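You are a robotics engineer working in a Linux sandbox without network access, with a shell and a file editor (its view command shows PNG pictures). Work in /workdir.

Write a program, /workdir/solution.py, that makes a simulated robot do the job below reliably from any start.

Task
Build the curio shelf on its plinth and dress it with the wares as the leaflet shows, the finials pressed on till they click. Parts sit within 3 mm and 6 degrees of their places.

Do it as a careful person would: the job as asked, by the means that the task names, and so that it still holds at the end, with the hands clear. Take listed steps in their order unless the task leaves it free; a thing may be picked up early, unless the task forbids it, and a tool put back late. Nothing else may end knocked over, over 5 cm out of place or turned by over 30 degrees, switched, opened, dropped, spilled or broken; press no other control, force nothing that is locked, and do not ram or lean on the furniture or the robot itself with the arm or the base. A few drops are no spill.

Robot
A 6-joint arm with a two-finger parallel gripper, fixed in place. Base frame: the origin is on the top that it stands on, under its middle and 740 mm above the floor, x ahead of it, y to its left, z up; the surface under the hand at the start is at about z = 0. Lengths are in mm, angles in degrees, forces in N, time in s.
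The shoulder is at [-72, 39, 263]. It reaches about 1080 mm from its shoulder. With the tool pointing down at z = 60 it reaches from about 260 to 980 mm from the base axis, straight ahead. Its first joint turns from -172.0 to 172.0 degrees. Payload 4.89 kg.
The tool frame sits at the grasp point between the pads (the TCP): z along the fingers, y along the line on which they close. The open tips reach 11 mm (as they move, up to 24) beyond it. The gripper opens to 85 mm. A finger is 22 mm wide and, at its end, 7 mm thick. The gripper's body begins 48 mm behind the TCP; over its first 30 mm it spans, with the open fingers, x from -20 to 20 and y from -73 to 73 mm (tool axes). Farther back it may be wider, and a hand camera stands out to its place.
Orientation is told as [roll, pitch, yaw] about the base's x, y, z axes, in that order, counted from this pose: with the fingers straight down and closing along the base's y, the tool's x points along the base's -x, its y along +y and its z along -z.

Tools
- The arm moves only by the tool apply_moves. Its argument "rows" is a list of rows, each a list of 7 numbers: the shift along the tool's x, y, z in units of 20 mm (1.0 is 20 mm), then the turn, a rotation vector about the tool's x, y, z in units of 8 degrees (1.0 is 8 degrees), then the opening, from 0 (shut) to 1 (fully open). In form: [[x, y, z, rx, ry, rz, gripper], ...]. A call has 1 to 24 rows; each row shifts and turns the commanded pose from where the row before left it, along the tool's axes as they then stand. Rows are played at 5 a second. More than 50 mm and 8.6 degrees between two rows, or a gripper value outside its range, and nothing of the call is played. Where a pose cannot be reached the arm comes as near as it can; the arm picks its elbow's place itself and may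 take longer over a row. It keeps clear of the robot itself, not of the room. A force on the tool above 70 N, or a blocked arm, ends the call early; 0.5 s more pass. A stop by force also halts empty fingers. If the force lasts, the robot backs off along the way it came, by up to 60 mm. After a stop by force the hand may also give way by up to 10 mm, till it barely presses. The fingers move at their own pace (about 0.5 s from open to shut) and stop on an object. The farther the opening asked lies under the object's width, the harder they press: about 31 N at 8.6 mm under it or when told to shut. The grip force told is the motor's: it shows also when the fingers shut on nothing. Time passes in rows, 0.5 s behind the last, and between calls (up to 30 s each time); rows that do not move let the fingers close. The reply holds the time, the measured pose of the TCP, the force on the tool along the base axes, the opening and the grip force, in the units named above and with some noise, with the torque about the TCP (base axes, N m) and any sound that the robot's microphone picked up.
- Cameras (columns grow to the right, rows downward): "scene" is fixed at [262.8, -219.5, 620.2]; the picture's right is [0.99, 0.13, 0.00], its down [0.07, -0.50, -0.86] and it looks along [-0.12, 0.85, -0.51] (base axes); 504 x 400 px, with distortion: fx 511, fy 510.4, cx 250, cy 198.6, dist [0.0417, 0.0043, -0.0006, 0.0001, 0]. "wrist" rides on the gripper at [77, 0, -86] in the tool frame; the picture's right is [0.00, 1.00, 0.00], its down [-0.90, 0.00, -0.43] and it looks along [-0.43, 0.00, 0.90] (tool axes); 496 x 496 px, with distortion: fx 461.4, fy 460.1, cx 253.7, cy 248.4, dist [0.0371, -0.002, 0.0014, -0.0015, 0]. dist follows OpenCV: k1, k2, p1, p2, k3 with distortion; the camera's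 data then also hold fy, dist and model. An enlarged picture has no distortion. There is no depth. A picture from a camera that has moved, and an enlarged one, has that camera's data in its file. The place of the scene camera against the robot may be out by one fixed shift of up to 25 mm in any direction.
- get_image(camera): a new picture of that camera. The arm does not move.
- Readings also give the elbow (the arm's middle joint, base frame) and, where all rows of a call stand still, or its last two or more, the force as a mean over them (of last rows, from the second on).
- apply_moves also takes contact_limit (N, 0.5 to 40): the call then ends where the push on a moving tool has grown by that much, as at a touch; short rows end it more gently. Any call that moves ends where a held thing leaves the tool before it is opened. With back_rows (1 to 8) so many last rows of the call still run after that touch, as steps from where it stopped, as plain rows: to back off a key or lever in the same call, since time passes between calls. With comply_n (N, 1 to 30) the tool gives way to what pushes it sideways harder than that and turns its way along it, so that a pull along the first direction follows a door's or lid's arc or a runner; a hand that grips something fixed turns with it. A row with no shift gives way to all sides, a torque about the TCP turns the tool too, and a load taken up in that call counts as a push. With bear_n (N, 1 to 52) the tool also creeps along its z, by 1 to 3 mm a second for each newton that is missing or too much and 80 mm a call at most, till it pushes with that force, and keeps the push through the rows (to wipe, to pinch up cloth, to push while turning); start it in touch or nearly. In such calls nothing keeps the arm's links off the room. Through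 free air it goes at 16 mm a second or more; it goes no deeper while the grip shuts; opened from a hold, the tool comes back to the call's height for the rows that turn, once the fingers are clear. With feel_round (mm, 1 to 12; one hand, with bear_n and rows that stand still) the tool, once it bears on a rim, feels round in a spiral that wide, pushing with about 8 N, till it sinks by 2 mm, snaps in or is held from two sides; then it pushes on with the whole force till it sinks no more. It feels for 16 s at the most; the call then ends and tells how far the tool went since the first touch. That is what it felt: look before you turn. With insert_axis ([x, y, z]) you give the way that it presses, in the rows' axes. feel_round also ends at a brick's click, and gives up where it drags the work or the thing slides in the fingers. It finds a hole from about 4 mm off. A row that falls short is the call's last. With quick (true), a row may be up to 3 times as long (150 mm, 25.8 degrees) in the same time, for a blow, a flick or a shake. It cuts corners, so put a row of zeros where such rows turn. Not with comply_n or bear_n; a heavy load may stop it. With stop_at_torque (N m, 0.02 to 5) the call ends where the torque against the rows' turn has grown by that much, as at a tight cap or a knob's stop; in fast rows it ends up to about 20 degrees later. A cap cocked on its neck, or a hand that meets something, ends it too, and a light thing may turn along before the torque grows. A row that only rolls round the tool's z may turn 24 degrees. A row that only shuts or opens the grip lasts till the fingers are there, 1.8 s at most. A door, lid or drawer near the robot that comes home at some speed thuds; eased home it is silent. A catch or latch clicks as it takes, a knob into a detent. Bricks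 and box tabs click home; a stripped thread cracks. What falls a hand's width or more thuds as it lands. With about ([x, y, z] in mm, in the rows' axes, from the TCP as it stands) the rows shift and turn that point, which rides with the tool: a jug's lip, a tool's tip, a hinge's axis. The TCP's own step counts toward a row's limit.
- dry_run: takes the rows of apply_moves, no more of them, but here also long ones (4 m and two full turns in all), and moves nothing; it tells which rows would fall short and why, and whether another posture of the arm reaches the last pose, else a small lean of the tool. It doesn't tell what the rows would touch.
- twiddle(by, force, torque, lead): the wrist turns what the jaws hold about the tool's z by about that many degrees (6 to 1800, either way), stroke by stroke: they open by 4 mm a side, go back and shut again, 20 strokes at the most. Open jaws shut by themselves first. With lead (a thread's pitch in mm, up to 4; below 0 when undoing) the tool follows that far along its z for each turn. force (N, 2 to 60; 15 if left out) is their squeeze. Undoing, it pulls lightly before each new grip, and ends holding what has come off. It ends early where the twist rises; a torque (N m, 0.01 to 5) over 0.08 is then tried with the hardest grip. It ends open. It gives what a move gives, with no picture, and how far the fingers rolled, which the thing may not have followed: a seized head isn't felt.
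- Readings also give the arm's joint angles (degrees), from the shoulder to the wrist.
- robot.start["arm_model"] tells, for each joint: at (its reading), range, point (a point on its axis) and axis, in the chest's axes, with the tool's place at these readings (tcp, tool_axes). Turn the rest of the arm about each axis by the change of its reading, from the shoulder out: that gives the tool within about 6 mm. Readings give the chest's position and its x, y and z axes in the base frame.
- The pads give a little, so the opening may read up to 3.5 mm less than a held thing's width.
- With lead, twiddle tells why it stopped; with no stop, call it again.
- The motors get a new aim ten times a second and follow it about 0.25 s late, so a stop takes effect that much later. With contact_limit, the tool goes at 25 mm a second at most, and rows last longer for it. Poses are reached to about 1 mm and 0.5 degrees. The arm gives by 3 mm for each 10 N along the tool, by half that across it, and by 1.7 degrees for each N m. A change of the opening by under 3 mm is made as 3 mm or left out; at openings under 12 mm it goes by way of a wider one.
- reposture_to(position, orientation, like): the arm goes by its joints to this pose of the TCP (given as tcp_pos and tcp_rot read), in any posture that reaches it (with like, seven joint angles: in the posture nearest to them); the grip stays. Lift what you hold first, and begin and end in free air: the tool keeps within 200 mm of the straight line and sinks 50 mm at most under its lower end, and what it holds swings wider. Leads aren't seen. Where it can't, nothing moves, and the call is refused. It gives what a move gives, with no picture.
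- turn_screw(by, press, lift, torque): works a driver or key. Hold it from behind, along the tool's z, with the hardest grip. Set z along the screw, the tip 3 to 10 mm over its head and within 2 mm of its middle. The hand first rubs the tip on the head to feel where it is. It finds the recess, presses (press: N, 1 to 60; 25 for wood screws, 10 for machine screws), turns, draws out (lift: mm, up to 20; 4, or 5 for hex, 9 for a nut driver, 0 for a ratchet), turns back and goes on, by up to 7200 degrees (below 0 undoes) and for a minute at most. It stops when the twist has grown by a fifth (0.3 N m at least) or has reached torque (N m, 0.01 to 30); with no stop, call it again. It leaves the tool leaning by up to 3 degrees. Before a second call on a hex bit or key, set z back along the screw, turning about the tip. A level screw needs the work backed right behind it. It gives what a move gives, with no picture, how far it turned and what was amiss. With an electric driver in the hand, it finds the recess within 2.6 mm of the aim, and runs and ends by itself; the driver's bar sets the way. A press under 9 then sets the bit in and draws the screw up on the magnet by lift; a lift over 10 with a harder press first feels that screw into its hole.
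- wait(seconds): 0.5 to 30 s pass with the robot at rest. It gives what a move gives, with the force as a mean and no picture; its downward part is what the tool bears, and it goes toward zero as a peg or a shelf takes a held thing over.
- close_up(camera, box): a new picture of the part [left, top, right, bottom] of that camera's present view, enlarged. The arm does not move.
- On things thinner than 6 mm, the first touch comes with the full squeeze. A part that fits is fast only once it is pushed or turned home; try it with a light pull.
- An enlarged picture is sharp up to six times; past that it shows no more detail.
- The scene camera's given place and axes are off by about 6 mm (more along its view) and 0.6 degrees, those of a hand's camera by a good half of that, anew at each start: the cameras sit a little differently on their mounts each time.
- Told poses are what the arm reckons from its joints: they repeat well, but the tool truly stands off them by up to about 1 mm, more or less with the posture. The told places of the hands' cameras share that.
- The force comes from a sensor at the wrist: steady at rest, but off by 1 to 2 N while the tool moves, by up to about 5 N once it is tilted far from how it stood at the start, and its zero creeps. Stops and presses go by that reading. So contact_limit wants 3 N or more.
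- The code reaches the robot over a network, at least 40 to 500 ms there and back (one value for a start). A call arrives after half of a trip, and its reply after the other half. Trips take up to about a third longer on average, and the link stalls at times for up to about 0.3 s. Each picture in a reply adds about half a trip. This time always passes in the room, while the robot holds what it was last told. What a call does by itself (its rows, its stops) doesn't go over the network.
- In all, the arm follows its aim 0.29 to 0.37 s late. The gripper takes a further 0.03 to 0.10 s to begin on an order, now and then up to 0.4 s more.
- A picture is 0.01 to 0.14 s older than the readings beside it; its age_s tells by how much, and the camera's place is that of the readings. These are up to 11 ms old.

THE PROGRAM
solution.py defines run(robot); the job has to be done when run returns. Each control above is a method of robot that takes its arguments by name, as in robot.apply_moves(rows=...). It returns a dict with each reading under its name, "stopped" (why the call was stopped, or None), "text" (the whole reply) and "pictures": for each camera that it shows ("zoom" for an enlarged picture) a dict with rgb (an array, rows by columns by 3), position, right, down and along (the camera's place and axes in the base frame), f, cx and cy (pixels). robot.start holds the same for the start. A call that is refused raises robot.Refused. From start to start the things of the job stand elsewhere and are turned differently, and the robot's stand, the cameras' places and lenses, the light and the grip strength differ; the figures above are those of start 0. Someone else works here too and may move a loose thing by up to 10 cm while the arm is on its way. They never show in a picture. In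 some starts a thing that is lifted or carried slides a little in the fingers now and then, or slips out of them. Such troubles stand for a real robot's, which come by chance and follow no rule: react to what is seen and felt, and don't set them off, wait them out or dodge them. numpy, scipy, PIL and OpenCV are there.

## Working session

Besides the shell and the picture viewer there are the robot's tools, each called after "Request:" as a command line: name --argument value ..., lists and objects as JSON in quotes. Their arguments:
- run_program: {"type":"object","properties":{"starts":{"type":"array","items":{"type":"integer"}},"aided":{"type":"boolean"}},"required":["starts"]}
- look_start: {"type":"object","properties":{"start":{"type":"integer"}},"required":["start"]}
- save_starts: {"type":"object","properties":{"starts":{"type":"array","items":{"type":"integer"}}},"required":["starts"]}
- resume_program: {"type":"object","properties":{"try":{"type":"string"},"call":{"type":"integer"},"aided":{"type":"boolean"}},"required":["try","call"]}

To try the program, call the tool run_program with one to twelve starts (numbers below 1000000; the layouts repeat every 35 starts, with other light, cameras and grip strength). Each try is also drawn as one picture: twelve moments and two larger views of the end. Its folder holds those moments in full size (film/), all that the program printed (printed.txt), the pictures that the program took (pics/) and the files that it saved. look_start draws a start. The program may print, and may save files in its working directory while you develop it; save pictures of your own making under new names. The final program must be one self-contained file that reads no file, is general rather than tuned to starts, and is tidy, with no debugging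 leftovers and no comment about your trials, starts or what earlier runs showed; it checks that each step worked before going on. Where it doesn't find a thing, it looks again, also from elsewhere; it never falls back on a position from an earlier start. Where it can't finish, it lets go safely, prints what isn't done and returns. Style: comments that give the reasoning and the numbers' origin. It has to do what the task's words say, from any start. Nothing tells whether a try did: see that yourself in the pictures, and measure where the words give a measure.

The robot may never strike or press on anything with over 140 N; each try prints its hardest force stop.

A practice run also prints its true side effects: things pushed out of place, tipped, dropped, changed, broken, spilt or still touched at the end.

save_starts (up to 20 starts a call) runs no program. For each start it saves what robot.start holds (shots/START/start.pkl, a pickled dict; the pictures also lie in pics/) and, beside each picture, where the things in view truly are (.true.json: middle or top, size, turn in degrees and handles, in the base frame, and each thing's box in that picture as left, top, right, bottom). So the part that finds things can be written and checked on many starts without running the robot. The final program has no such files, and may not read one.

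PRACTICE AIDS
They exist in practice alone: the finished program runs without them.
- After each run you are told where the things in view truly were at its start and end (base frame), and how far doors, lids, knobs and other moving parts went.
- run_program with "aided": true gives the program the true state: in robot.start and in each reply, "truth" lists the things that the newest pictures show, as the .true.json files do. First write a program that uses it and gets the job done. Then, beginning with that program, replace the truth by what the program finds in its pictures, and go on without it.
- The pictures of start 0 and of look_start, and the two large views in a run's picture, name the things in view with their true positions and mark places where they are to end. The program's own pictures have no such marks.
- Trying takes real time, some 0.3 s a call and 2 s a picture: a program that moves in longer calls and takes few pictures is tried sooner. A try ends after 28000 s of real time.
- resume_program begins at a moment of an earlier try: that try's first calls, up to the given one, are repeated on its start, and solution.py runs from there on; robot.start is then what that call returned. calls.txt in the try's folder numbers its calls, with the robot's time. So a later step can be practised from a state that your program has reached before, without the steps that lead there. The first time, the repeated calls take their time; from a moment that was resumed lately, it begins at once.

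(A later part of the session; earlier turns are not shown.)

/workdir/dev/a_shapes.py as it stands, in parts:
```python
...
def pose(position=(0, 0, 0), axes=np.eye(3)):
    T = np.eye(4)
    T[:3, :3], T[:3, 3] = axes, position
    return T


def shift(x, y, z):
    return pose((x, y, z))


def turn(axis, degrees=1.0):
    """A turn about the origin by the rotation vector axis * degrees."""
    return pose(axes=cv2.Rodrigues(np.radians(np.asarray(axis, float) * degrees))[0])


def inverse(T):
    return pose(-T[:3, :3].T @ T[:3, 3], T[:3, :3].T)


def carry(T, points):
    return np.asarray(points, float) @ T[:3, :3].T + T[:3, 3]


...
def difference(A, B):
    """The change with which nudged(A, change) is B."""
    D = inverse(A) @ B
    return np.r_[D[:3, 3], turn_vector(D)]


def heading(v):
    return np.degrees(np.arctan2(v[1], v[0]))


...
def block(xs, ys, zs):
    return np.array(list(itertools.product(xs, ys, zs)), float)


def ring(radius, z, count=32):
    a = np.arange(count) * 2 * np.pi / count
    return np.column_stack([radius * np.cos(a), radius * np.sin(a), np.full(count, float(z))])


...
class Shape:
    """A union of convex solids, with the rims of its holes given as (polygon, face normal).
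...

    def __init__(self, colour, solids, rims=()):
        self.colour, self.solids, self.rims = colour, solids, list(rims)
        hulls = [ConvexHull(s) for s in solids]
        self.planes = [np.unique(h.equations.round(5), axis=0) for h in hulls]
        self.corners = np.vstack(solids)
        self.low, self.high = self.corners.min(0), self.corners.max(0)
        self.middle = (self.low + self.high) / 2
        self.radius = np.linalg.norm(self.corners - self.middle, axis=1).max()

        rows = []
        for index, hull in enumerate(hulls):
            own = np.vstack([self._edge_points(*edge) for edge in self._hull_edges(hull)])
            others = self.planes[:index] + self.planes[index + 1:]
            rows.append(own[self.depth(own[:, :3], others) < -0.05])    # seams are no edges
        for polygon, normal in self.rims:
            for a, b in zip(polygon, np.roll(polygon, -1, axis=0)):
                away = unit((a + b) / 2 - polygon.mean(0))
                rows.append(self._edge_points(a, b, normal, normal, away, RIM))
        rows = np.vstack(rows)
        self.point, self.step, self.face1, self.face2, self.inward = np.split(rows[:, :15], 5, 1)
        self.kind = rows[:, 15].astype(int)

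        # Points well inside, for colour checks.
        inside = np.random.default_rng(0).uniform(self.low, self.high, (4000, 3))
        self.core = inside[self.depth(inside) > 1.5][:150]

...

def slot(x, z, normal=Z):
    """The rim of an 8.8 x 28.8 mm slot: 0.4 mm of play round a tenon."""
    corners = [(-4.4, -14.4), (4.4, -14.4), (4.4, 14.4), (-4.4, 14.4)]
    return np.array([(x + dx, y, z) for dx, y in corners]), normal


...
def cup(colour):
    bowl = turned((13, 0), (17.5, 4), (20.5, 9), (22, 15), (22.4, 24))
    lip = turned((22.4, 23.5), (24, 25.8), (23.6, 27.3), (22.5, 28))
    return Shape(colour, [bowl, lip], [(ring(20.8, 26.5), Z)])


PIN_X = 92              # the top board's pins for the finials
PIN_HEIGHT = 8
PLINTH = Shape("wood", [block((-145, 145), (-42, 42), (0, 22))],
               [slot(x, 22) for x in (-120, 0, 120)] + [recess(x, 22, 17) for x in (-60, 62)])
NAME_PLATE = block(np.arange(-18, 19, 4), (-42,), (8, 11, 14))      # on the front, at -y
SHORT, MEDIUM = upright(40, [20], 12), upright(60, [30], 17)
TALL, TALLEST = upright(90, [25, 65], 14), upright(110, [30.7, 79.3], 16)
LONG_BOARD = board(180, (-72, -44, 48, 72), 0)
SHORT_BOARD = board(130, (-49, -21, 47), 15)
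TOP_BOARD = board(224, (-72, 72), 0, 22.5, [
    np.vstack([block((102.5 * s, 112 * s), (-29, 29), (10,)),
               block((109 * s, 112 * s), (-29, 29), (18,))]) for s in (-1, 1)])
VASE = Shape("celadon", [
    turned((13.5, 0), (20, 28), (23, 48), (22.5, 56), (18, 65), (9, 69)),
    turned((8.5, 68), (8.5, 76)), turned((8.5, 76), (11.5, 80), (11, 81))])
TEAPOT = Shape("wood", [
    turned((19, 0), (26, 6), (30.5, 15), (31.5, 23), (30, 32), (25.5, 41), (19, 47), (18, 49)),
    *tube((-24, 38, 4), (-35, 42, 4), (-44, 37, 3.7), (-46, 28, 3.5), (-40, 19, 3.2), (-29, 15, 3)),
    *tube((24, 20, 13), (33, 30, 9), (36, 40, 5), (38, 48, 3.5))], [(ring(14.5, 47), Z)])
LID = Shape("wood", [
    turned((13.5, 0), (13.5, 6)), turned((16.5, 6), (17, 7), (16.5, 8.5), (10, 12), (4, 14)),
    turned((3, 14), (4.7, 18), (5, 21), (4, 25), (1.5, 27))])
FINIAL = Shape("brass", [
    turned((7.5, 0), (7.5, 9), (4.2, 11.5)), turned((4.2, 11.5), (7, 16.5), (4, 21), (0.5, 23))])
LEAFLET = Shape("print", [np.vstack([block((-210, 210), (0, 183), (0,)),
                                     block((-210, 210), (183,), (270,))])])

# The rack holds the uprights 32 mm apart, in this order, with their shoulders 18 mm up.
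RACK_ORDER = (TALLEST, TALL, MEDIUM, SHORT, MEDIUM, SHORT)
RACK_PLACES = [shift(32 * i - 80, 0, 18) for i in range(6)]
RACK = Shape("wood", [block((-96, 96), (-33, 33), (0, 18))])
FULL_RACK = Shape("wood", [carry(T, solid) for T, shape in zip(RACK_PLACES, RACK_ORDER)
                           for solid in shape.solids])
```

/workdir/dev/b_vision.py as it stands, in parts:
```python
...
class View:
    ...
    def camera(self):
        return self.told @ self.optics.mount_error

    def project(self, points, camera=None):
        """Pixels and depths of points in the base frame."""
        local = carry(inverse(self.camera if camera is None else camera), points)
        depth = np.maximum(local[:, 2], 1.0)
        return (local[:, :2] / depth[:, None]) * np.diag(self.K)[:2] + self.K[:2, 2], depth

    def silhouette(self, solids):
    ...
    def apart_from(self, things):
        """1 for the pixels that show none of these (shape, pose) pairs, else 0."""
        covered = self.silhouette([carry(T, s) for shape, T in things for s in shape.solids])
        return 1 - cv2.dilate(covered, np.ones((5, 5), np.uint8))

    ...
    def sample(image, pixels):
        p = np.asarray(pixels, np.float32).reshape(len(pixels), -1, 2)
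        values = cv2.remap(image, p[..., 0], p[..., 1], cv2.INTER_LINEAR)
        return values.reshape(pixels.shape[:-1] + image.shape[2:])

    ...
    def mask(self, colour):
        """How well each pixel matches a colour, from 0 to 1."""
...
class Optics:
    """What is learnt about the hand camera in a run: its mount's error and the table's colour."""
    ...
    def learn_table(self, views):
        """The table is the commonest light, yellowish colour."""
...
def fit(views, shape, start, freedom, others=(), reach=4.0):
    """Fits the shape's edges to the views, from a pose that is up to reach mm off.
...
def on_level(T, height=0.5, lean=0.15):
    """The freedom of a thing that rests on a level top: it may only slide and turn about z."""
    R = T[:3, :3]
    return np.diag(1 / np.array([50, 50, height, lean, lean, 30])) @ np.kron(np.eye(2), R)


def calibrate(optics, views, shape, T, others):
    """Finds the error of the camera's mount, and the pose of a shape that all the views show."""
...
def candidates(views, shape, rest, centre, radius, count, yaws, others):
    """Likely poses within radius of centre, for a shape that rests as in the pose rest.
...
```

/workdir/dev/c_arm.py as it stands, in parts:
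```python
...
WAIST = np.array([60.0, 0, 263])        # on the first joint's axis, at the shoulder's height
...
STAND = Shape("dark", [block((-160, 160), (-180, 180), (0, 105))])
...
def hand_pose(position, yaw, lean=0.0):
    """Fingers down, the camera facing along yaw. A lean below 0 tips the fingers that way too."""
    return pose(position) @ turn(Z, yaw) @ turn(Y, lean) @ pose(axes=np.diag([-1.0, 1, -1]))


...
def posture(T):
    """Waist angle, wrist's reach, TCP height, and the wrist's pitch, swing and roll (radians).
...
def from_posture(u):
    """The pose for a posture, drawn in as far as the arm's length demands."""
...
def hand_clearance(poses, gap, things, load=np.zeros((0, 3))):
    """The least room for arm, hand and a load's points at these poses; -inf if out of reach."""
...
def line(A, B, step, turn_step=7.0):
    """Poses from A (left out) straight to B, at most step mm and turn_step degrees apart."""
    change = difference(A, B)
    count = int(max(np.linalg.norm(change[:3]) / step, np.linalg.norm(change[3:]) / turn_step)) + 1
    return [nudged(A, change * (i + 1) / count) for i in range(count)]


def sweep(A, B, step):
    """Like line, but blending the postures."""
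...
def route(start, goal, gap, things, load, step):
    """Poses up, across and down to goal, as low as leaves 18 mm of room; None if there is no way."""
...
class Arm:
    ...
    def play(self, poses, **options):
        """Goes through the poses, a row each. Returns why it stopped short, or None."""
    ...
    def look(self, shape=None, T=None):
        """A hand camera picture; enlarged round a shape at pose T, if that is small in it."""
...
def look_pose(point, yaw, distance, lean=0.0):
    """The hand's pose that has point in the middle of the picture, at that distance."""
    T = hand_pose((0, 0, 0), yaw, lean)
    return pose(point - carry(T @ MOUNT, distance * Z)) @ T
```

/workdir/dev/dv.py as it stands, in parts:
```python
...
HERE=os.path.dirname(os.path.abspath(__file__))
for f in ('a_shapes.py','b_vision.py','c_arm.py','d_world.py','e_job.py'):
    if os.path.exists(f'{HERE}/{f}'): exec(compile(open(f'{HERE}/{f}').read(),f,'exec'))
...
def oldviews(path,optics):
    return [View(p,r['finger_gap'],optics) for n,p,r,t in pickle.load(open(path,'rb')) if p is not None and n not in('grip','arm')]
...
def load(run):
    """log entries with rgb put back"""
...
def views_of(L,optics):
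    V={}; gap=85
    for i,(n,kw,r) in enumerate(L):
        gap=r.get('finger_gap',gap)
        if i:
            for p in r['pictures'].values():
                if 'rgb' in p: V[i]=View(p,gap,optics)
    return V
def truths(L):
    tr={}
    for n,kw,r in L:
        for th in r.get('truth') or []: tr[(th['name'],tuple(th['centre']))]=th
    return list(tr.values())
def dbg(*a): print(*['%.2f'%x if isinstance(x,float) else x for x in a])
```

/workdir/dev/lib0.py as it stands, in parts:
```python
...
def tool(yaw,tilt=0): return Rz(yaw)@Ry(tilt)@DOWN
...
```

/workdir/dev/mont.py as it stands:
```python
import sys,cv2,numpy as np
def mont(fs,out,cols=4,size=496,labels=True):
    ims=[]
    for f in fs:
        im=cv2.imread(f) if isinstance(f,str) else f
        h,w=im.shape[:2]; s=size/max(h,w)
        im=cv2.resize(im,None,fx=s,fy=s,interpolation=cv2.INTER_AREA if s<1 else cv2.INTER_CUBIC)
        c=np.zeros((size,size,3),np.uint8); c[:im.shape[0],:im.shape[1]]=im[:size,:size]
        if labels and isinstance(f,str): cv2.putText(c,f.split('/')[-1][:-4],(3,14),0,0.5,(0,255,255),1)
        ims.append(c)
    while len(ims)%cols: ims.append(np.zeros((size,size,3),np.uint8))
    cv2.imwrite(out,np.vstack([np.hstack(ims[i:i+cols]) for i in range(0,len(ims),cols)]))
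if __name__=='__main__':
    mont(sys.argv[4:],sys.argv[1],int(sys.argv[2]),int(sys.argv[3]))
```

```bash
cd /workdir/dev; cat > t8.py <<'E'
from dv import *
L=load('009_start1'); op=Optics(); V=list(views_of(L,op).values())[1:]; op.learn_table(V)
T=shift(484,-560,0)@turn(Z,-92)
f=fit(V,LEAFLET,T,on_level(T,1.5,.3),(),20.0); print(f)
W=sorted(V,key=lambda v:-int((v.silhouette([carry(f.pose,LEAFLET.corners)])).sum()))[:4]
ims=[]
for v in W:
    im=v.rgb[...,::-1].copy()
    px=v.project(carry(f.pose,LEAFLET.corners))[0].astype(int)
    for a,b in itertools.combinations(px,2): cv2.line(im,tuple(map(int,a)),tuple(map(int,b)),(0,0,255),1)
    ims.append(im)
for v in W: ims.append(cv2.cvtColor((v.mask('print')*255).astype(np.uint8),8))
mont(ims,'../v/a.png',4,400)
E
python3 t8.py
```

```text
Fit(pose=array([[  -0.02,    1.  ,   -0.  ,  483.87],
       [  -1.  ,   -0.02,   -0.01, -559.3 ],
       [  -0.01,    0.  ,    1.  ,    3.99],
       [   0.  ,    0.  ,    0.  ,    1.  ]]), support=np.float64(0.7502269700817453), fill=np.float32(0.8513133), seen=np.float64(2629.6643176638454))
```

View /workdir/v/a.png

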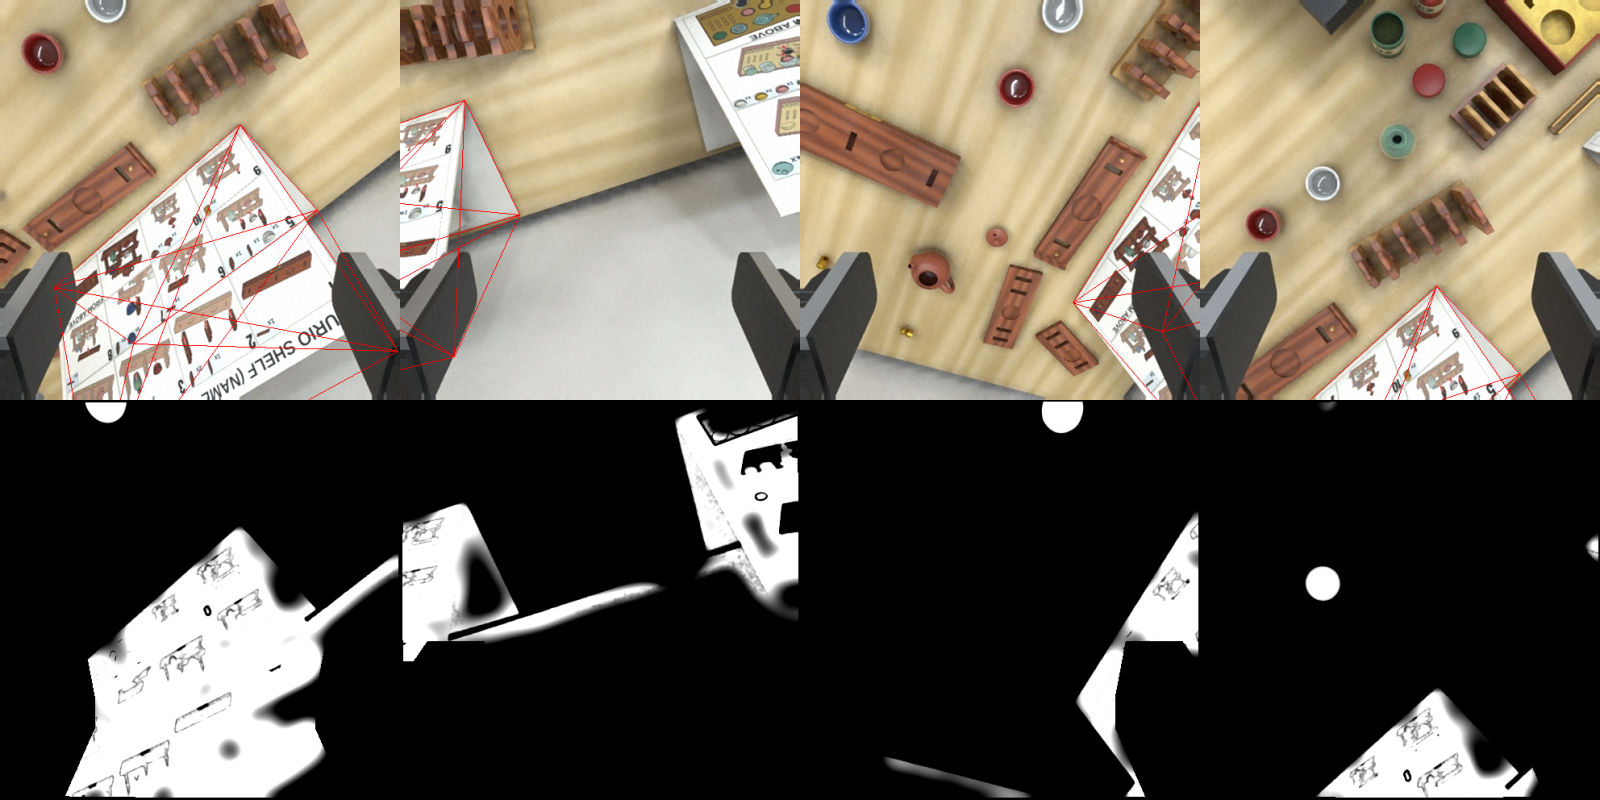

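```bash
cd /workdir/dev; cat > t8.py <<'E'
from dv import *
ims=[]
for run,T in (('009_start1',shift(484,-560,0)@turn(Z,-92)),('009_start2',shift(492,-583,0)@turn(Z,-90))):
  L=load(run); op=Optics(); V=list(views_of(L,op).values())[1:]; op.learn_table(V)
  best=None
  for ry in range(60,150,10):
    S=Shape("print", [np.vstack([block((-210, 210), (0, 183), (0,)),block((-210, 210), (ry,), (270,))])])
    f=fit(V,S,T,on_level(T,.5,.1),(),12.0); print(ry,f.pose[:3,3],'%.2f %.2f %d'%f[1:])
    if best is None or f.support>best[0].support: best=f,S
  f,S=best
  W=sorted(V,key=lambda v:-int((v.silhouette([carry(f.pose,S.corners)])).sum()))[:2]
  for v in W:
    im=v.rgb[...,::-1].copy()
    px=v.project(carry(f.pose,S.corners))[0].astype(int)
    for a,b in itertools.combinations(px,2): cv2.line(im,tuple(map(int,a)),tuple(map(int,b)),(0,0,255),1)
    ims.append(im)
mont(ims,'../v/a.png',4,400)
E
python3 t8.py
```

```text
60 [ 484.87 -560.09    0.44] 0.60 0.86 2890
70 [ 484.82 -560.18    0.69] 0.63 0.86 2802
80 [ 484.74 -560.83    0.84] 0.59 0.87 2765
90 [ 484.86 -559.45    0.67] 0.53 0.86 2737
100 [ 484.9  -559.3     0.37] 0.55 0.86 2698
110 [ 484.81 -559.1     0.71] 0.59 0.86 2683
120 [ 484.89 -559.13    0.46] 0.62 0.86 2672
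130 [ 484.92 -559.27    0.53] 0.63 0.87 2679
140 [ 485.14 -559.6     0.23] 0.71 0.86 2668
60 [ 492.35 -583.9     0.13] 0.48 0.85 2401
70 [ 492.11 -584.23    0.16] 0.53 0.86 2404
80 [ 492.21 -584.2     0.03] 0.49 0.86 2416
90 [ 492.19 -584.16    0.07] 0.48 0.85 2427
100 [ 492.23 -584.21   -0.11] 0.49 0.85 2440
110 [ 492.25 -583.86    0.07] 0.45 0.85 2452
120 [ 492.18 -582.5     0.19] 0.44 0.84 2458
130 [ 492.3  -583.57    0.13] 0.48 0.85 2484
140 [ 492.14 -584.11    0.16] 0.54 0.86 2500
```

View /workdir/v/a.png

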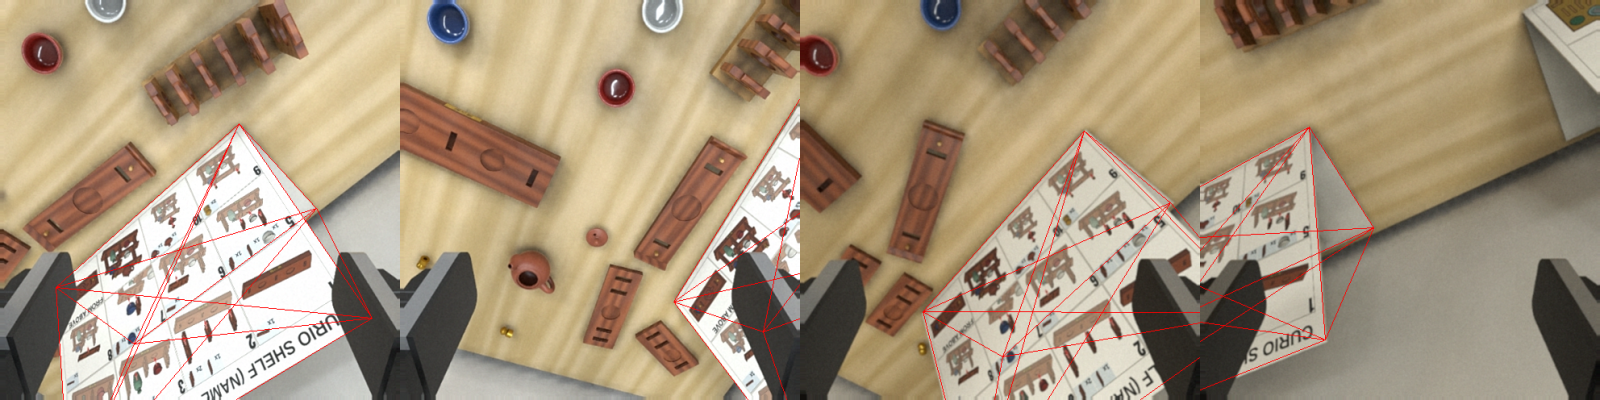

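```bash
cd /workdir/dev; python3 - <<'E'
s=open('a_shapes.py').read()
a=s.index('LEAFLET = Shape(')
b=s.index('# The rack holds')
s=s[:a]+'''LEAFLET = Shape("print", [np.vstack([block((-210, 210), (0, 183), (0,)),      # it leans back
                                     block((-210, 210), (143,), (270,))])])

'''+s[b:]
s=s.replace('''    def __init__(self, colour, solids, rims=()):
        self.colour, self.solids, self.rims = colour, solids, list(rims)
''','''    def __init__(self, colour, solids, rims=()):
        self.colour, self.solids, self.rims = colour, solids, list(rims)
        self.round = all(np.allclose(s.mean(0)[:2], 0) and len(s) % 32 == 0 for s in solids)
''')
s=s.replace('''def slot(x, z, normal=Z):''','''def joined(pieces):
    """One wooden shape from (shape, pose) pairs."""
    return Shape("wood", [carry(T, solid) for shape, T in pieces for solid in shape.solids],
                 [(carry(T, rim), T[:3, :3] @ normal)
                  for shape, T in pieces for rim, normal in shape.rims])


def slot(x, z, normal=Z):''')
a=s.index('FULL_RACK = Shape(')
s=s[:a]+"FULL_RACK = joined(list(zip(RACK_ORDER, RACK_PLACES)))\n\n\n"
s=s.replace('''    return Shape(colour, [bowl, lip], [(ring(20.8, 26.5), Z)])''','''    return Shape(colour, [bowl, lip], [(ring(20.8, 28), Z)])''')
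s=s.replace("[(ring(14.5, 47), Z)])","[(ring(14.5, 49), Z)])")
open('a_shapes.py','w').write(s)
E
cat > d_world.py <<'E'
# ------------------------------------------------------------------------------------------------
# The kit, and finding it on the table
# ------------------------------------------------------------------------------------------------

class Trouble(Exception):
    """A step can't go on as planned."""


class Part:
    """A part of the kit: where it is, and its place in the plinth's frame."""

    def __init__(self, name, shape, x, z):
        self.name, self.shape, self.place = name, shape, shift(x, 0, z)
        self.pose, self.done = None, False


def leaflet_steps():
    """The parts in the leaflet's order; x runs to the right as one faces the name plate."""
    return [Part("left medium upright", MEDIUM, -120, 22),
            Part("middle medium upright", MEDIUM, 0, 22),
            Part("tallest upright", TALLEST, 120, 22),
            Part("red cup", RED_CUP, -60, 22 - RECESS_DEPTH),
            Part("vase", VASE, 62, 22 - RECESS_DEPTH),
            Part("long board", LONG_BOARD, -48, 82),
            Part("tall upright", TALL, -92, 92),
            Part("white cup", WHITE_CUP, -48, 92 - RECESS_DEPTH),
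            Part("lower short upright", SHORT, 24, 92),
            Part("short board", SHORT_BOARD, 73, 132),
            Part("upper short upright", SHORT, 52, 142),
            Part("blue cup", BLUE_CUP, 88, 142 - RECESS_DEPTH),
            Part("top board", TOP_BOARD, -20, 182),
            Part("left finial", FINIAL, -20 - PIN_X, 192),
            Part("right finial", FINIAL, -20 + PIN_X, 192),
            Part("teapot", TEAPOT, -20, 192 - RECESS_DEPTH),
            Part("lid", LID, -20, 192 - RECESS_DEPTH + LID_SEAT)]


FINIAL_LYING = shift(0, 0, 7.5) @ turn(Y, 90) @ shift(0, 0, -11)


def merit(found):
    """One number for a fit. True ones reach 0.6 to 0.95; look-alikes mostly stay under 0.45."""
    return found.support * min(1, found.fill / 0.75) * min(1, found.seen / 40)


def search(views, shape, rest, centre, radius, others, count=4):
    """Fits of a shape that rests on the table within radius of centre, the best first."""
    spun = shape.round and abs(rest[2, 2]) > 0.99
    yaws = [0] if spun else np.arange(0, 360, np.clip(500 / shape.radius, 4, 30))
    fits = []
    for T in candidates(views, shape, rest, centre, radius, count, yaws, others):
        # The outline says little about which way round a thing lies, so the edges try both.
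        middle = pose(carry(T, shape.middle))
        for U in [T] if spun else [T, middle @ turn(Z, 180) @ inverse(middle) @ T]:
            fits.append(fit(views, shape, U, on_level(U, 1, 0.2), others, 5 + shape.radius / 20))
    return sorted(fits, key=merit, reverse=True)


class Clutter:
    """Whatever else stands about, as a map of cells that are taken up to one height."""

    CELL, CORNER, CELLS = 5, np.array([-1300, -1300]), 520

    def __init__(self, taken, height):
        self.away = distance_transform_edt(~taken) * self.CELL if taken.any() else taken + 1e3
        self.low, self.high = np.r_[self.CORNER, 0], np.r_[-self.CORNER, height]

    def depth(self, points):
        cells = ((points[:, :2] - self.CORNER) / self.CELL).round().astype(int)
        column, row = np.clip(cells, 0, self.CELLS - 1).T
        return -np.maximum(self.away[row, column], points[:, 2] - self.high[2])

    @classmethod
    def mapped(cls, views, known):
        """Low things and walls. A cell is free from the height up at which table shows through it."""
        def level(images, z):
            return sum(v.level(image, z, cls.CORNER, cls.CELL, cls.CELLS)
                       for v, image in zip(views, images))
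        unknown = [v.usable * v.apart_from(known) for v in views]
        table = [v.mask("table") * u for v, u in zip(views, unknown)]
        taken, maps = level(unknown, 0) > 0.9, []
        for z, height in ((0, 35), (30, 70), (65, 110)):
            taken &= level(table, z) < 0.4
            taken = cv2.morphologyEx(taken.astype(np.uint8), cv2.MORPH_OPEN, np.ones((3, 3))) > 0
            maps.append(cls(taken, height))
        # White beyond the table's edge, and far from the robot, is a wall.
        white = level([v.mask("white") * u for v, u in zip(views, unknown)], 0)
        far = np.hypot(*(np.mgrid[:cls.CELLS, :cls.CELLS] * cls.CELL + cls.CORNER[0])) > 650
        wall = (taken & far & (white > 0.7 * level(unknown, 0))).astype(np.uint8)
        maps.append(cls(cv2.morphologyEx(wall, cv2.MORPH_OPEN, np.ones((13, 13))) > 0, 1500))
        return [(m, np.eye(4)) for m in maps]


class Bench:
    """What is known of the table, and the moves and looks that keep it up to date."""

    def __init__(self, arm):
        self.arm, self.parts = arm, leaflet_steps()
        self.plinth, self.rack, self.leaflet = (Part("", s, 0, 0) for s in (PLINTH, RACK, LEAFLET))
        self.clutter = []
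        # The scene camera is aimed at the work, and itself hangs in the arm's way.
        scene = arm.robot.start["pictures"]["scene"]
        eye, along = np.array(scene["position"]), np.array(scene["along"])
        self.bearing = heading(eye - along * eye[2] / along[2] - WAIST)
        self.fixed = [(STAND, np.eye(4)), (Shape("dark", [block(*[(-60, 60)] * 3)]), pose(eye))]

    def things(self, *without):
        everything = [self.plinth, self.rack, self.leaflet] + self.parts
        return [(p.shape, p.pose) for p in everything if p.pose is not None and p not in without]

    def obstacles(self, *without):
        return self.things(*without) + self.fixed + self.clutter

    def travel(self, goal, part=None, grip=None):
        """Goes to goal over everything in the way, with part in the hand at the pose grip."""
        arm = self.arm
        load = carry(grip, part.shape.skin) if part else np.zeros((0, 3))
        # Any loose thing may have been moved since it was seen, so keep above the tallest of them.
        loose = [p.shape.high[2] for p in self.parts
                 if not p.done and p is not part and p.shape not in RACK_ORDER]
        sheet = Shape("dark", [block((-2e3, 2e3), (-2e3, 2e3), (-50, max(loose, default=10) - 8))])
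        for things in (self.obstacles(part), self.things(part) + self.fixed):
            path = route(arm.aim, goal, arm.gap, things + [(sheet, np.eye(4))], load,
                         30 if part else 45)
            if path:
                return arm.play(path)
        raise Trouble("there is no clear way for the arm")

    def view_of(self, point, yaws, distance, leans=(0, -15, 15, -30)):
        """A picture of point from the first of these directions that has room for the hand."""
        for lean, yaw in itertools.product(leans, yaws):
            T = look_pose(point, yaw, distance, lean)
            if hand_clearance([T], self.arm.gap, self.obstacles()) > 20:
                self.travel(T)
                return self.arm.look()
        return None

    # ---- The first look round

    def sweep_views(self, offsets, rings):
        """Pictures from high up, at these bearings from the work's, on (radius, lean) rings."""
        views = []
        for radius, lean in rings:
            # Right of -92 degrees the stand's post is in the forearm's way.
            bearings = np.unique(np.maximum(self.bearing + np.array(offsets), -92))
            if heading(self.arm.aim[:3, 3] - WAIST) > bearings.mean():
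                bearings = bearings[::-1]
            for bearing in bearings:
                spot = carry(pose((*WAIST[:2], 430)) @ turn(Z, bearing), radius * X)
                T = hand_pose(spot, bearing, lean)
                if hand_clearance([T], self.arm.gap, self.fixed) > 20:
                    self.travel(T)
                    views.append(self.arm.look())
        return views

    def find_kit(self, views):
        """Finds what hasn't been found yet, the large things first: they then mask the pictures."""
        centre = carry(pose(WAIST) @ turn(Z, self.bearing), 600 * X)

        def best(shape, rest=np.eye(4), least=0.5):
            fits = search(views, shape, rest, centre, 750, self.things())
            dbg('find',shape.colour,(shape.high-shape.low).round(),[(f.pose[:2,3].round().tolist(),round(merit(f),2)) for f in fits[:4]])
            return fits[0].pose if fits and merit(fits[0]) > least else None
        if self.plinth.pose is None:
            self.plinth.pose = best(PLINTH)
        if self.leaflet.pose is None:
            self.leaflet.pose = best(LEAFLET, least=0.35)
        if self.rack.pose is None:
            self.rack.pose = best(FULL_RACK, least=0.4)
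            if self.rack.pose is not None:
                for shape, T in zip(RACK_ORDER, RACK_PLACES):
                    part = next(p for p in self.parts if p.shape is shape and p.pose is None)
                    part.pose = self.rack.pose @ T
        for part in sorted(self.parts, key=lambda p: -p.shape.radius):
            if part.pose is None and part.shape not in RACK_ORDER:
                part.pose = best(part.shape, FINIAL_LYING if part.shape is FINIAL else np.eye(4))
        return all(p.pose is not None for p in self.parts + [self.plinth, self.leaflet])

    def survey(self):
        arm = self.arm
        # An arm that starts beyond the post has to swing clear of it before it draws in.
        start = posture(arm.aim)
        if start[0] < np.radians(-105):
            arm.play(sweep(arm.aim, from_posture(np.r_[np.radians(-100), start[1:]]), 45))
        views = self.sweep_views((-50, -25, 0, 25, 50), ((500, 0), (430, 22)))
        arm.optics.learn_table(views)
        if not self.find_kit(views):
            views += self.sweep_views((-62, -37, -12, 12, 37, 62), ((680, 8), (480, 12)))
            self.find_kit(views)
        if self.plinth.pose is None:
            raise Trouble("the plinth is not to be seen")
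        self.clutter = Clutter.mapped(views, self.things())
        self.study_plinth()
        for part in self.parts + [self.leaflet]:
            if part.pose is not None:
                part.pose = fit(views, part.shape, part.pose, on_level(part.pose),
                                self.things(part), 3).pose

    def study_plinth(self):
        """Looks at the plinth from all sides, to calibrate the camera and find the name plate."""
        T = self.plinth.pose
        toward = heading(T[:3, 3] - WAIST)
        yaws = sorted((heading(T[:3, 0]) - toward + k * 90 + 180) % 360 - 180 for k in range(4))
        views = [self.view_of(carry(T, 22 * Z), toward + yaw + np.array([0, 20, -20]), distance)
                 for yaw, distance in zip(yaws, (300, 230, 300, 230))]
        views = [v for v in views if v]
        T = calibrate(self.arm.optics, views, PLINTH, T, self.things(self.plinth))

        def plate(U):
            """How much less red the pictures are where the plate would be: it is brass."""
            points = carry(U, NAME_PLATE)
            shown = [1 - v.sample(v.mask("wood"), v.project(points)[0]).mean() for v in views
                     if carry(inverse(U), v.camera[:3, 3])[1] < -90]
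            return np.mean(shown) if shown else 0.5
        dbg('mount',difference(np.eye(4),self.arm.optics.mount_error),'plate',plate(T),plate(T@turn(Z,180)),len(views),'offset',self.arm.offset)
        T = max(T, T @ turn(Z, 180), key=plate)
        self.plinth.pose = fit(views, PLINTH, T, on_level(T), self.things(self.plinth), 2).pose


E
python3 - <<'E'
s=open('a_shapes.py').read()
s=s.replace("VASE = Shape(",'RED_CUP, WHITE_CUP, BLUE_CUP = cup("red"), cup("white"), cup("blue")\nVASE = Shape(')
s=s.replace("PIN_HEIGHT = 8\n","PIN_HEIGHT = 8\nRECESS_DEPTH = 3\nLID_SEAT = 41           # the lid's foot above the teapot's\n")
open('a_shapes.py','w').write(s)
E
cat > t9.py <<'E'
from dv import *
class FakeArm:
    def __init__(s,L): s.robot=s; s.start=L[0][2]; s.optics=Optics()
for run in sys.argv[1:]:
    L=load(run); arm=FakeArm(L); V=list(views_of(L,arm.optics).values())[1:11]; arm.optics.learn_table(V)
    b=Bench(arm); t=time.time(); print(run,b.find_kit(V),time.time()-t)
    tr=truths(L)
    for p in b.parts+[b.plinth]:
        if p.pose is None: print('MISSING',p.name); continue
        m=carry(p.pose,p.shape.middle); near=min(tr,key=lambda t:np.linalg.norm(t['centre'][:2]-m[:2]))
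        if np.linalg.norm(m-near['centre'])>4 and p.shape is not FINIAL or (not p.shape.round and abs((heading(p.pose[:3,0])-near['yaw']+180)%360-180)>3): print('  off',p.name,near['name'],(m-near['centre']).round(),round(heading(p.pose[:3,0])-near['yaw']))
    C=Clutter.mapped(V,b.things())
    im=np.full((520,520,3),255,np.uint8)
    for (c,_),col in zip(C,((200,200,200),(150,150,150),(80,80,80),(0,0,200))): im[c.away==0]=col
    for sh,T in b.things():
        for s in sh.solids: cv2.fillConvexPoly(im,cv2.convexHull(((carry(T,s)[:,:2]+1300)/5).astype(np.int32)),(0,160,0))
    cv2.imwrite(f'../v/cl{run}.png',im[::-1,120:])
mont([f'../v/cl{r}.png' for r in sys.argv[1:]],'../v/a.png',4,500)
E
python3 t9.py 009_start0 009_start1 009_start2 009_start6
```

```text
find wood [290.  84.  22.] [([242.0, 598.0], np.float64(0.84)), ([242.0, 598.0], np.float64(0.81)), ([123.0, 766.0], np.float64(0.41)), ([207.0, 559.0], np.float64(0.41))]
find print [420. 183. 270.] [([86.0, 734.0], np.float64(0.41)), ([-40.0, 867.0], np.float64(0.4)), ([-38.0, 897.0], np.float64(0.22)), ([51.0, 1058.0], np.float64(0.21))]
find wood [170.  58. 128.] [([-20.0, 524.0], np.float64(0.76)), ([-20.0, 524.0], np.float64(0.46)), ([17.0, 577.0], np.float64(0.44)), ([16.0, 578.0], np.float64(0.35))]
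find wood [224.  58.  18.] [([108.0, 735.0], np.float64(0.86)), ([108.0, 735.0], np.float64(0.86)), ([418.0, 862.0], np.float64(0.59)), ([418.0, 862.0], np.float64(0.59))]
find wood [180.  58.  10.] [([418.0, 862.0], np.float64(0.93)), ([418.0, 862.0], np.float64(0.8)), ([436.0, 885.0], np.float64(0.53)), ([437.0, 887.0], np.float64(0.51))]
find wood [130.  58.  10.] [([264.0, 873.0], np.float64(0.86)), ([263.0, 873.0], np.float64(0.71)), ([282.0, 892.0], np.float64(0.52)), ([248.0, 857.0], np.float64(0.47))]
find wood [91. 63. 49.] [([524.0, 724.0], np.float64(0.59)), ([522.0, 722.0], np.float64(0.55)), ([520.0, 750.0], np.float64(0.24)), ([-81.0, 186.0], np.float64(0.17))]
find celadon [46. 46. 81.] [([347.0, 564.0], np.float64(0.68)), ([-27.0, 247.0], np.float64(0.33)), ([-136.0, 256.0], np.float64(0.3)), ([339.0, 555.0], np.float64(0.27))]
find red [48. 48. 28.] [([-204.0, 491.0], np.float64(0.66)), ([-204.0, 494.0], np.float64(0.59)), ([-82.0, 305.0], np.float64(0.47)), ([-77.0, 307.0], np.float64(0.44))]
find white [48. 48. 28.] [([-121.0, 573.0], np.float64(0.83)), ([-122.0, 578.0], np.float64(0.44)), ([-425.0, 299.0], np.float64(0.35)), ([-332.0, 395.0], np.float64(0.26))]
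find blue [48. 48. 28.] [([127.0, 417.0], np.float64(0.72)), ([130.0, 417.0], np.float64(0.52)), ([128.0, 420.0], np.float64(0.44)), ([115.0, 424.0], np.float64(0.2))]
find wood [34. 34. 27.] [([482.0, 809.0], np.float64(0.8)), ([482.0, 810.0], np.float64(0.78)), ([484.0, 805.0], np.float64(0.65)), ([-129.0, 350.0], np.float64(0.28))]
find brass [15. 15. 23.] [([127.0, 663.0], np.float64(0.88)), ([187.0, 710.0], np.float64(0.8)), ([166.0, 711.0], np.float64(0.66)), ([136.0, 646.0], np.float64(0.51))]
find brass [15. 15. 23.] [([187.0, 710.0], np.float64(0.8)), ([166.0, 711.0], np.float64(0.66)), ([-309.0, -27.0], np.float64(0.49)), ([-532.0, 246.0], np.float64(0.49))]
009_start0 True 17.452386140823364
  off left medium upright medium upright [-1.  4. -3.] 0
  off middle medium upright medium upright [-1.  4. -2.] 0
  off tallest upright tallest upright [-1.  4. -3.] 0
  off long board long shelf board [3. 4. 0.] 0
  off tall upright tall upright [-1.  4. -3.] 0
  off lower short upright short upright [-1.  4. -2.] 0
  off short board short shelf board [ 1.  4. -0.] -1
  off upper short upright short upright [-1.  3. -2.] 0
  off top board top shelf board [ 0.  4. -0.] 0
  off teapot show teapot [ 2. -6. -1.] 204
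  off lid show teapot lid [ 3.  5. -0.] 44
  off  shelf plinth [ 1.  3. -1.] 0
find wood [290.  84.  22.] [([65.0, -608.0], np.float64(0.87)), ([65.0, -608.0], np.float64(0.84)), ([413.0, -625.0], np.float64(0.23)), ([413.0, -625.0], np.float64(0.21))]
find print [420. 183. 270.] [([798.0, -775.0], np.float64(0.28)), ([680.0, -636.0], np.float64(0.27)), ([676.0, -641.0], np.float64(0.25)), ([473.0, -570.0], np.float64(0.2))]
find wood [170.  58. 128.] [([408.0, -316.0], np.float64(0.7)), ([409.0, -316.0], np.float64(0.49)), ([394.0, -379.0], np.float64(0.43)), ([422.0, -254.0], np.float64(0.37))]
find wood [224.  58.  18.] [([414.0, -591.0], np.float64(0.83)), ([414.0, -591.0], np.float64(0.83)), ([409.0, -636.0], np.float64(0.57)), ([409.0, -636.0], np.float64(0.56))]
find wood [180.  58.  10.] [([380.0, -819.0], np.float64(0.77)), ([380.0, -820.0], np.float64(0.68)), ([536.0, -886.0], np.float64(0.61)), ([535.0, -885.0], np.float64(0.6))]
find wood [130.  58.  10.] [([514.0, -872.0], np.float64(0.97)), ([513.0, -872.0], np.float64(0.85)), ([536.0, -885.0], np.float64(0.57)), ([490.0, -857.0], np.float64(0.53))]
find wood [91. 63. 49.] [([226.0, -774.0], np.float64(0.7)), ([226.0, -775.0], np.float64(0.52)), ([240.0, -790.0], np.float64(0.28)), ([247.0, -780.0], np.float64(0.28))]
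find celadon [46. 46. 81.] [([300.0, -244.0], np.float64(0.7)), ([452.0, 105.0], np.float64(0.33)), ([187.0, -154.0], np.float64(0.32)), ([271.0, -78.0], np.float64(0.29))]
find red [48. 48. 28.] [([249.0, -460.0], np.float64(0.73)), ([268.0, -154.0], np.float64(0.56)), ([269.0, -153.0], np.float64(0.56)), ([251.0, -466.0], np.float64(0.37))]
find white [48. 48. 28.] [([266.0, -359.0], np.float64(0.77)), ([504.0, 101.0], np.float64(0.38)), ([508.0, -370.0], np.float64(0.37)), ([727.0, -613.0], np.float64(0.33))]
find blue [48. 48. 28.] [([34.0, -459.0], np.float64(0.79)), ([38.0, -460.0], np.float64(0.38)), ([34.0, -464.0], np.float64(0.34)), ([33.0, -452.0], np.float64(0.28))]
find wood [34. 34. 27.] [([307.0, -689.0], np.float64(0.73)), ([691.0, -897.0], np.float64(0.53)), ([523.0, -750.0], np.float64(0.5)), ([713.0, -531.0], np.float64(0.36))]
find brass [15. 15. 23.] [([231.0, -937.0], np.float64(0.87)), ([52.0, -844.0], np.float64(0.76)), ([57.0, -827.0], np.float64(0.68)), ([54.0, -834.0], np.float64(0.56))]
find brass [15. 15. 23.] [([52.0, -844.0], np.float64(0.76)), ([57.0, -827.0], np.float64(0.68)), ([54.0, -834.0], np.float64(0.56)), ([212.0, -2.0], np.float64(0.43))]
009_start1 False 16.728235006332397
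  off left medium upright medium upright [-4.  4.  4.] 0
  off middle medium upright medium upright [-4.  5.  3.] 0
  off tallest upright tallest upright [-5.  4.  5.] 0
  off red cup show cup [-2.  5.  1.] 90
  off vase bud vase [-3.  4.  0.] -124
  off long board long shelf board [-3.  9. -0.] 1
  off tall upright tall upright [-4.  4.  4.] 0
  off white cup show cup [-3.  4.  2.] -160
  off lower short upright short upright [-4.  4.  3.] 0
  off short board short shelf board [-4. 10. -1.] 0
  off upper short upright short upright [-4.  4.  3.] 0
  off blue cup show cup [-0.  5.  1.] 37
  off top board top shelf board [-3.  5.  0.] 0
  off teapot show teapot [-2.  8. -0.] 0
  off lid show teapot lid [-0.  6. -0.] -133
  off  shelf plinth [ 1.  4. -3.] 1
find wood [290.  84.  22.] [([129.0, -632.0], np.float64(0.77)), ([129.0, -633.0], np.float64(0.75)), ([61.0, -617.0], np.float64(0.4)), ([75.0, -621.0], np.float64(0.39))]
find print [420. 183. 270.] [([482.0, -588.0], np.float64(0.32)), ([468.0, -586.0], np.float64(0.25)), ([643.0, -583.0], np.float64(0.24)), ([673.0, -676.0], np.float64(0.2))]
find wood [170.  58. 128.] [([354.0, -288.0], np.float64(0.71)), ([361.0, -225.0], np.float64(0.49)), ([354.0, -287.0], np.float64(0.42)), ([361.0, -223.0], np.float64(0.34))]
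find wood [224.  58.  18.] [([369.0, -595.0], np.float64(0.75)), ([369.0, -595.0], np.float64(0.75)), ([354.0, -833.0], np.float64(0.53)), ([354.0, -833.0], np.float64(0.53))]
find wood [180.  58.  10.] [([354.0, -832.0], np.float64(0.91)), ([354.0, -832.0], np.float64(0.81)), ([355.0, -861.0], np.float64(0.59)), ([451.0, -828.0], np.float64(0.57))]
find wood [130.  58.  10.] [([451.0, -803.0], np.float64(0.89)), ([451.0, -803.0], np.float64(0.75)), ([451.0, -829.0], np.float64(0.51)), ([451.0, -776.0], np.float64(0.5))]
find wood [91. 63. 49.] [([199.0, -851.0], np.float64(0.49)), ([193.0, -850.0], np.float64(0.32)), ([207.0, -837.0], np.float64(0.28)), ([205.0, -822.0], np.float64(0.22))]
find celadon [46. 46. 81.] [([205.0, -285.0], np.float64(0.64)), ([273.0, -84.0], np.float64(0.31)), ([188.0, -158.0], np.float64(0.3)), ([270.0, -79.0], np.float64(0.2))]
find red [48. 48. 28.] [([160.0, -505.0], np.float64(0.62)), ([268.0, -159.0], np.float64(0.53)), ([269.0, -155.0], np.float64(0.39)), ([162.0, -512.0], np.float64(0.27))]
find white [48. 48. 28.] [([158.0, -369.0], np.float64(0.84)), ([768.0, -622.0], np.float64(0.32)), ([757.0, -674.0], np.float64(0.31)), ([511.0, -389.0], np.float64(0.29))]
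find blue [48. 48. 28.] [([251.0, -368.0], np.float64(0.76)), ([248.0, -369.0], np.float64(0.46)), ([251.0, -372.0], np.float64(0.39)), ([-92.0, -154.0], np.float64(0.3))]
find wood [34. 34. 27.] [([258.0, -938.0], np.float64(0.82)), ([530.0, -738.0], np.float64(0.35)), ([530.0, -785.0], np.float64(0.31)), ([223.0, -20.0], np.float64(0.14))]
find brass [15. 15. 23.] [([394.0, -955.0], np.float64(0.9)), ([543.0, -871.0], np.float64(0.89)), ([532.0, -858.0], np.float64(0.79)), ([537.0, -865.0], np.float64(0.6))]
find brass [15. 15. 23.] [([543.0, -871.0], np.float64(0.89)), ([532.0, -858.0], np.float64(0.79)), ([537.0, -865.0], np.float64(0.6)), ([223.0, 3.0], np.float64(0.42))]
009_start2 False 16.594988346099854
  off left medium upright medium upright [-2. -1.  4.] 0
  off middle medium upright medium upright [-3. -2.  4.] 0
  off tallest upright tallest upright [-2. -2.  4.] 0
  off tall upright tall upright [-2. -1.  4.] 0
  off lower short upright short upright [-2. -1.  4.] 0
  off upper short upright short upright [-3. -1.  4.] 0
  off top board top shelf board [-1. -1.  2.] 181
MISSING teapot
  off lid show teapot lid [ 0. -6. -1.] -11
find wood [290.  84.  22.] [([147.0, -649.0], np.float64(0.8)), ([147.0, -649.0], np.float64(0.78)), ([100.0, -631.0], np.float64(0.52)), ([83.0, -625.0], np.float64(0.51))]
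find print [420. 183. 270.] [([688.0, -645.0], np.float64(0.26)), ([835.0, -754.0], np.float64(0.25)), ([714.0, -589.0], np.float64(0.23)), ([646.0, -546.0], np.float64(0.22))]
find wood [170.  58. 128.] [([371.0, -313.0], np.float64(0.71)), ([370.0, -314.0], np.float64(0.44)), ([358.0, -376.0], np.float64(0.4)), ([383.0, -251.0], np.float64(0.38))]
find wood [224.  58.  18.] [([386.0, -558.0], np.float64(0.8)), ([386.0, -558.0], np.float64(0.8)), ([384.0, -604.0], np.float64(0.49)), ([384.0, -604.0], np.float64(0.49))]
find wood [180.  58.  10.] [([349.0, -849.0], np.float64(0.82)), ([349.0, -849.0], np.float64(0.72)), ([351.0, -878.0], np.float64(0.45)), ([352.0, -885.0], np.float64(0.4))]
find wood [130.  58.  10.] [([556.0, -829.0], np.float64(0.5)), ([554.0, -829.0], np.float64(0.43)), ([524.0, -822.0], np.float64(0.22)), ([522.0, -820.0], np.float64(0.22))]
find wood [91. 63. 49.] [([230.0, -811.0], np.float64(0.66)), ([236.0, -811.0], np.float64(0.43)), ([520.0, -797.0], np.float64(0.36)), ([517.0, -802.0], np.float64(0.34))]
find celadon [46. 46. 81.] [([207.0, -289.0], np.float64(0.73)), ([191.0, -153.0], np.float64(0.31)), ([274.0, -77.0], np.float64(0.3)), ([458.0, 109.0], np.float64(0.26))]
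find red [48. 48. 28.] [([271.0, -154.0], np.float64(0.6)), ([99.0, -453.0], np.float64(0.59)), ([94.0, -454.0], np.float64(0.42)), ([98.0, -459.0], np.float64(0.36))]
find white [48. 48. 28.] [([264.0, -400.0], np.float64(0.81)), ([724.0, -597.0], np.float64(0.36)), ([519.0, -341.0], np.float64(0.32)), ([507.0, 101.0], np.float64(0.24))]
find blue [48. 48. 28.] [([266.0, -495.0], np.float64(0.71)), ([266.0, -494.0], np.float64(0.62)), ([275.0, -498.0], np.float64(0.32)), ([269.0, -505.0], np.float64(0.24))]
find wood [34. 34. 27.] [([513.0, -672.0], np.float64(0.59)), ([740.0, -408.0], np.float64(0.5)), ([508.0, -720.0], np.float64(0.38)), ([597.0, -862.0], np.float64(0.32))]
find brass [15. 15. 23.] [([182.0, -977.0], np.float64(0.92)), ([118.0, -867.0], np.float64(0.9)), ([167.0, -968.0], np.float64(0.77)), ([135.0, -858.0], np.float64(0.67))]
find brass [15. 15. 23.] [([118.0, -867.0], np.float64(0.9)), ([135.0, -858.0], np.float64(0.67)), ([217.0, 14.0], np.float64(0.56)), ([339.0, 118.0], np.float64(0.51))]
009_start6 False 16.207796096801758
  off left medium upright medium upright [-1.  3.  4.] 0
  off middle medium upright medium upright [-0.  4.  3.] 0
  off tallest upright tallest upright [-1.  4.  4.] 0
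  off red cup tallest upright [-117.   85.  -60.] 100
  off tall upright tall upright [-1.  4.  4.] 0
  off white cup show cup [1. 3. 4.] -9
  off lower short upright short upright [-1.  3.  3.] 0
MISSING short board
  off upper short upright short upright [-1.  3.  3.] 0
  off blue cup show cup [1. 4. 2.] -22
  off teapot show teapot [ 2.  2. -1.] -3
  off lid short shelf board [-43. 158.   8.] 6
  off  shelf plinth [4. 2. 0.] 0
```

```bash
cd /workdir/dev; python3 - <<'E'
s=open('a_shapes.py').read()
s=s.replace('''

# The rack holds''','''
LEAFLET_FOOT = Shape("print", [block((-210, 210), (0, 40), (0, 4))])

# The rack holds''')
open('a_shapes.py','w').write(s)
s=open('d_world.py').read()
s=s.replace('''    fits = []
    for T in candidates(views, shape, rest, centre, radius, count, yaws, others):
        # The outline says little about which way round a thing lies, so the edges try both.
        middle = pose(carry(T, shape.middle))
''','''    # The leaflet hides all behind it, so only its foot marks its place clearly.
    probe = LEAFLET_FOOT if shape is LEAFLET else shape
    fits = []
    for T in candidates(views, probe, rest, centre, radius, count, yaws, others):
        # The outline says little about which way round a thing lies, so the edges try both.
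        middle = pose(carry(T, probe.middle))
''')
s=s.replace('''    return sorted(fits, key=merit, reverse=True)
''','''    fits.sort(key=merit, reverse=True)
    middles = [carry(f.pose, shape.middle) for f in fits]
    return [f for i, f in enumerate(fits)
            if all(np.linalg.norm(middles[i] - m) > 12 for m in middles[:i])]
''')
s=s.replace("np.clip(500 / shape.radius, 4, 30)","np.clip(500 / shape.radius, 3, 30)")
open('d_world.py','w').write(s)
E
cat > t7.py <<'E'
from dv import *
ims=[]
for run in sys.argv[1:]:
    op=Optics()
    if run.startswith('008'): V=oldviews(f'../runs/{run}/log.pkl',op); c=np.mean([v.tool[:3,3] for v in V],0)*1.3
    else: L=load(run); V=list(views_of(L,op).values())[1:11]; c=np.mean([t['centre'] for t in truths(L)],0)
    op.learn_table(V)
    t=time.time(); F=search(V,LEAFLET,np.eye(4),c,750,[],6); print(run,'%.1fs'%(time.time()-t),' | '.join('%s %.0f s%.2f f%.2f %d'%(f.pose[:2,3].round(),heading(f.pose[:3,0]),*f[1:]) for f in F[:4]))
E
python3 t7.py 009_start2 009_start0 009_start1 009_start6 008_start19 008_start23 008_start12
```

```text
009_start2 1.3s [ 492. -584.] -90 s0.57 f0.86 2506 | [ 492. -651.] -90 s0.37 f0.94 1949 | [ 786. -791.] -147 s0.26 f0.84 530 | [ 810. -832.] 38 s0.18 f0.77 628
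009_start0 1.4s [ 61. 764.] 45 s0.89 f0.90 1945 | [105. 807.] 45 s0.53 f0.96 1921 | [-209.  764.] 45 s0.52 f0.35 1244 | [-286.  687.] 45 s0.62 f0.16 1469
009_start1 1.4s [ 485. -559.] -91 s0.79 f0.86 2663 | [ 483. -630.] -91 s0.48 f0.90 2293 | [ 842. -741.] -140 s0.31 f0.83 515 | [ 784. -807.] -135 s0.27 f1.00 514
009_start6 1.3s [ 483. -530.] -95 s0.69 f0.87 2852 | [ 477. -605.] -95 s0.39 f0.90 2361 | [ 569. -826.] -36 s0.32 f0.88 1583 | [ 849. -805.] 51 s0.31 f0.92 606
008_start19 1.2s [ 51. 750.] 44 s0.83 f0.95 2105 | [-457.  537.] 136 s0.59 f0.72 1598 | [-172. 1053.] 11 s0.32 f1.00 509 | [-187. 1100.] -164 s0.25 f0.84 617
008_start23 1.2s [759. -62.] -45 s0.86 f0.85 2688 | [ 809. -111.] -45 s0.49 f0.94 2106 | [1135.    1.] -94 s0.34 f1.00 526 | [1140.   82.] -94 s0.31 f0.50 508
008_start12 1.2s [ 495. -554.] -89 s0.80 f0.94 2634 | [ 683. -347.] -89 s0.69 f0.60 739 | [ 497. -621.] -88 s0.49 f0.92 2307 | [ 726. -354.] 92 s0.15 f0.61 1665
```

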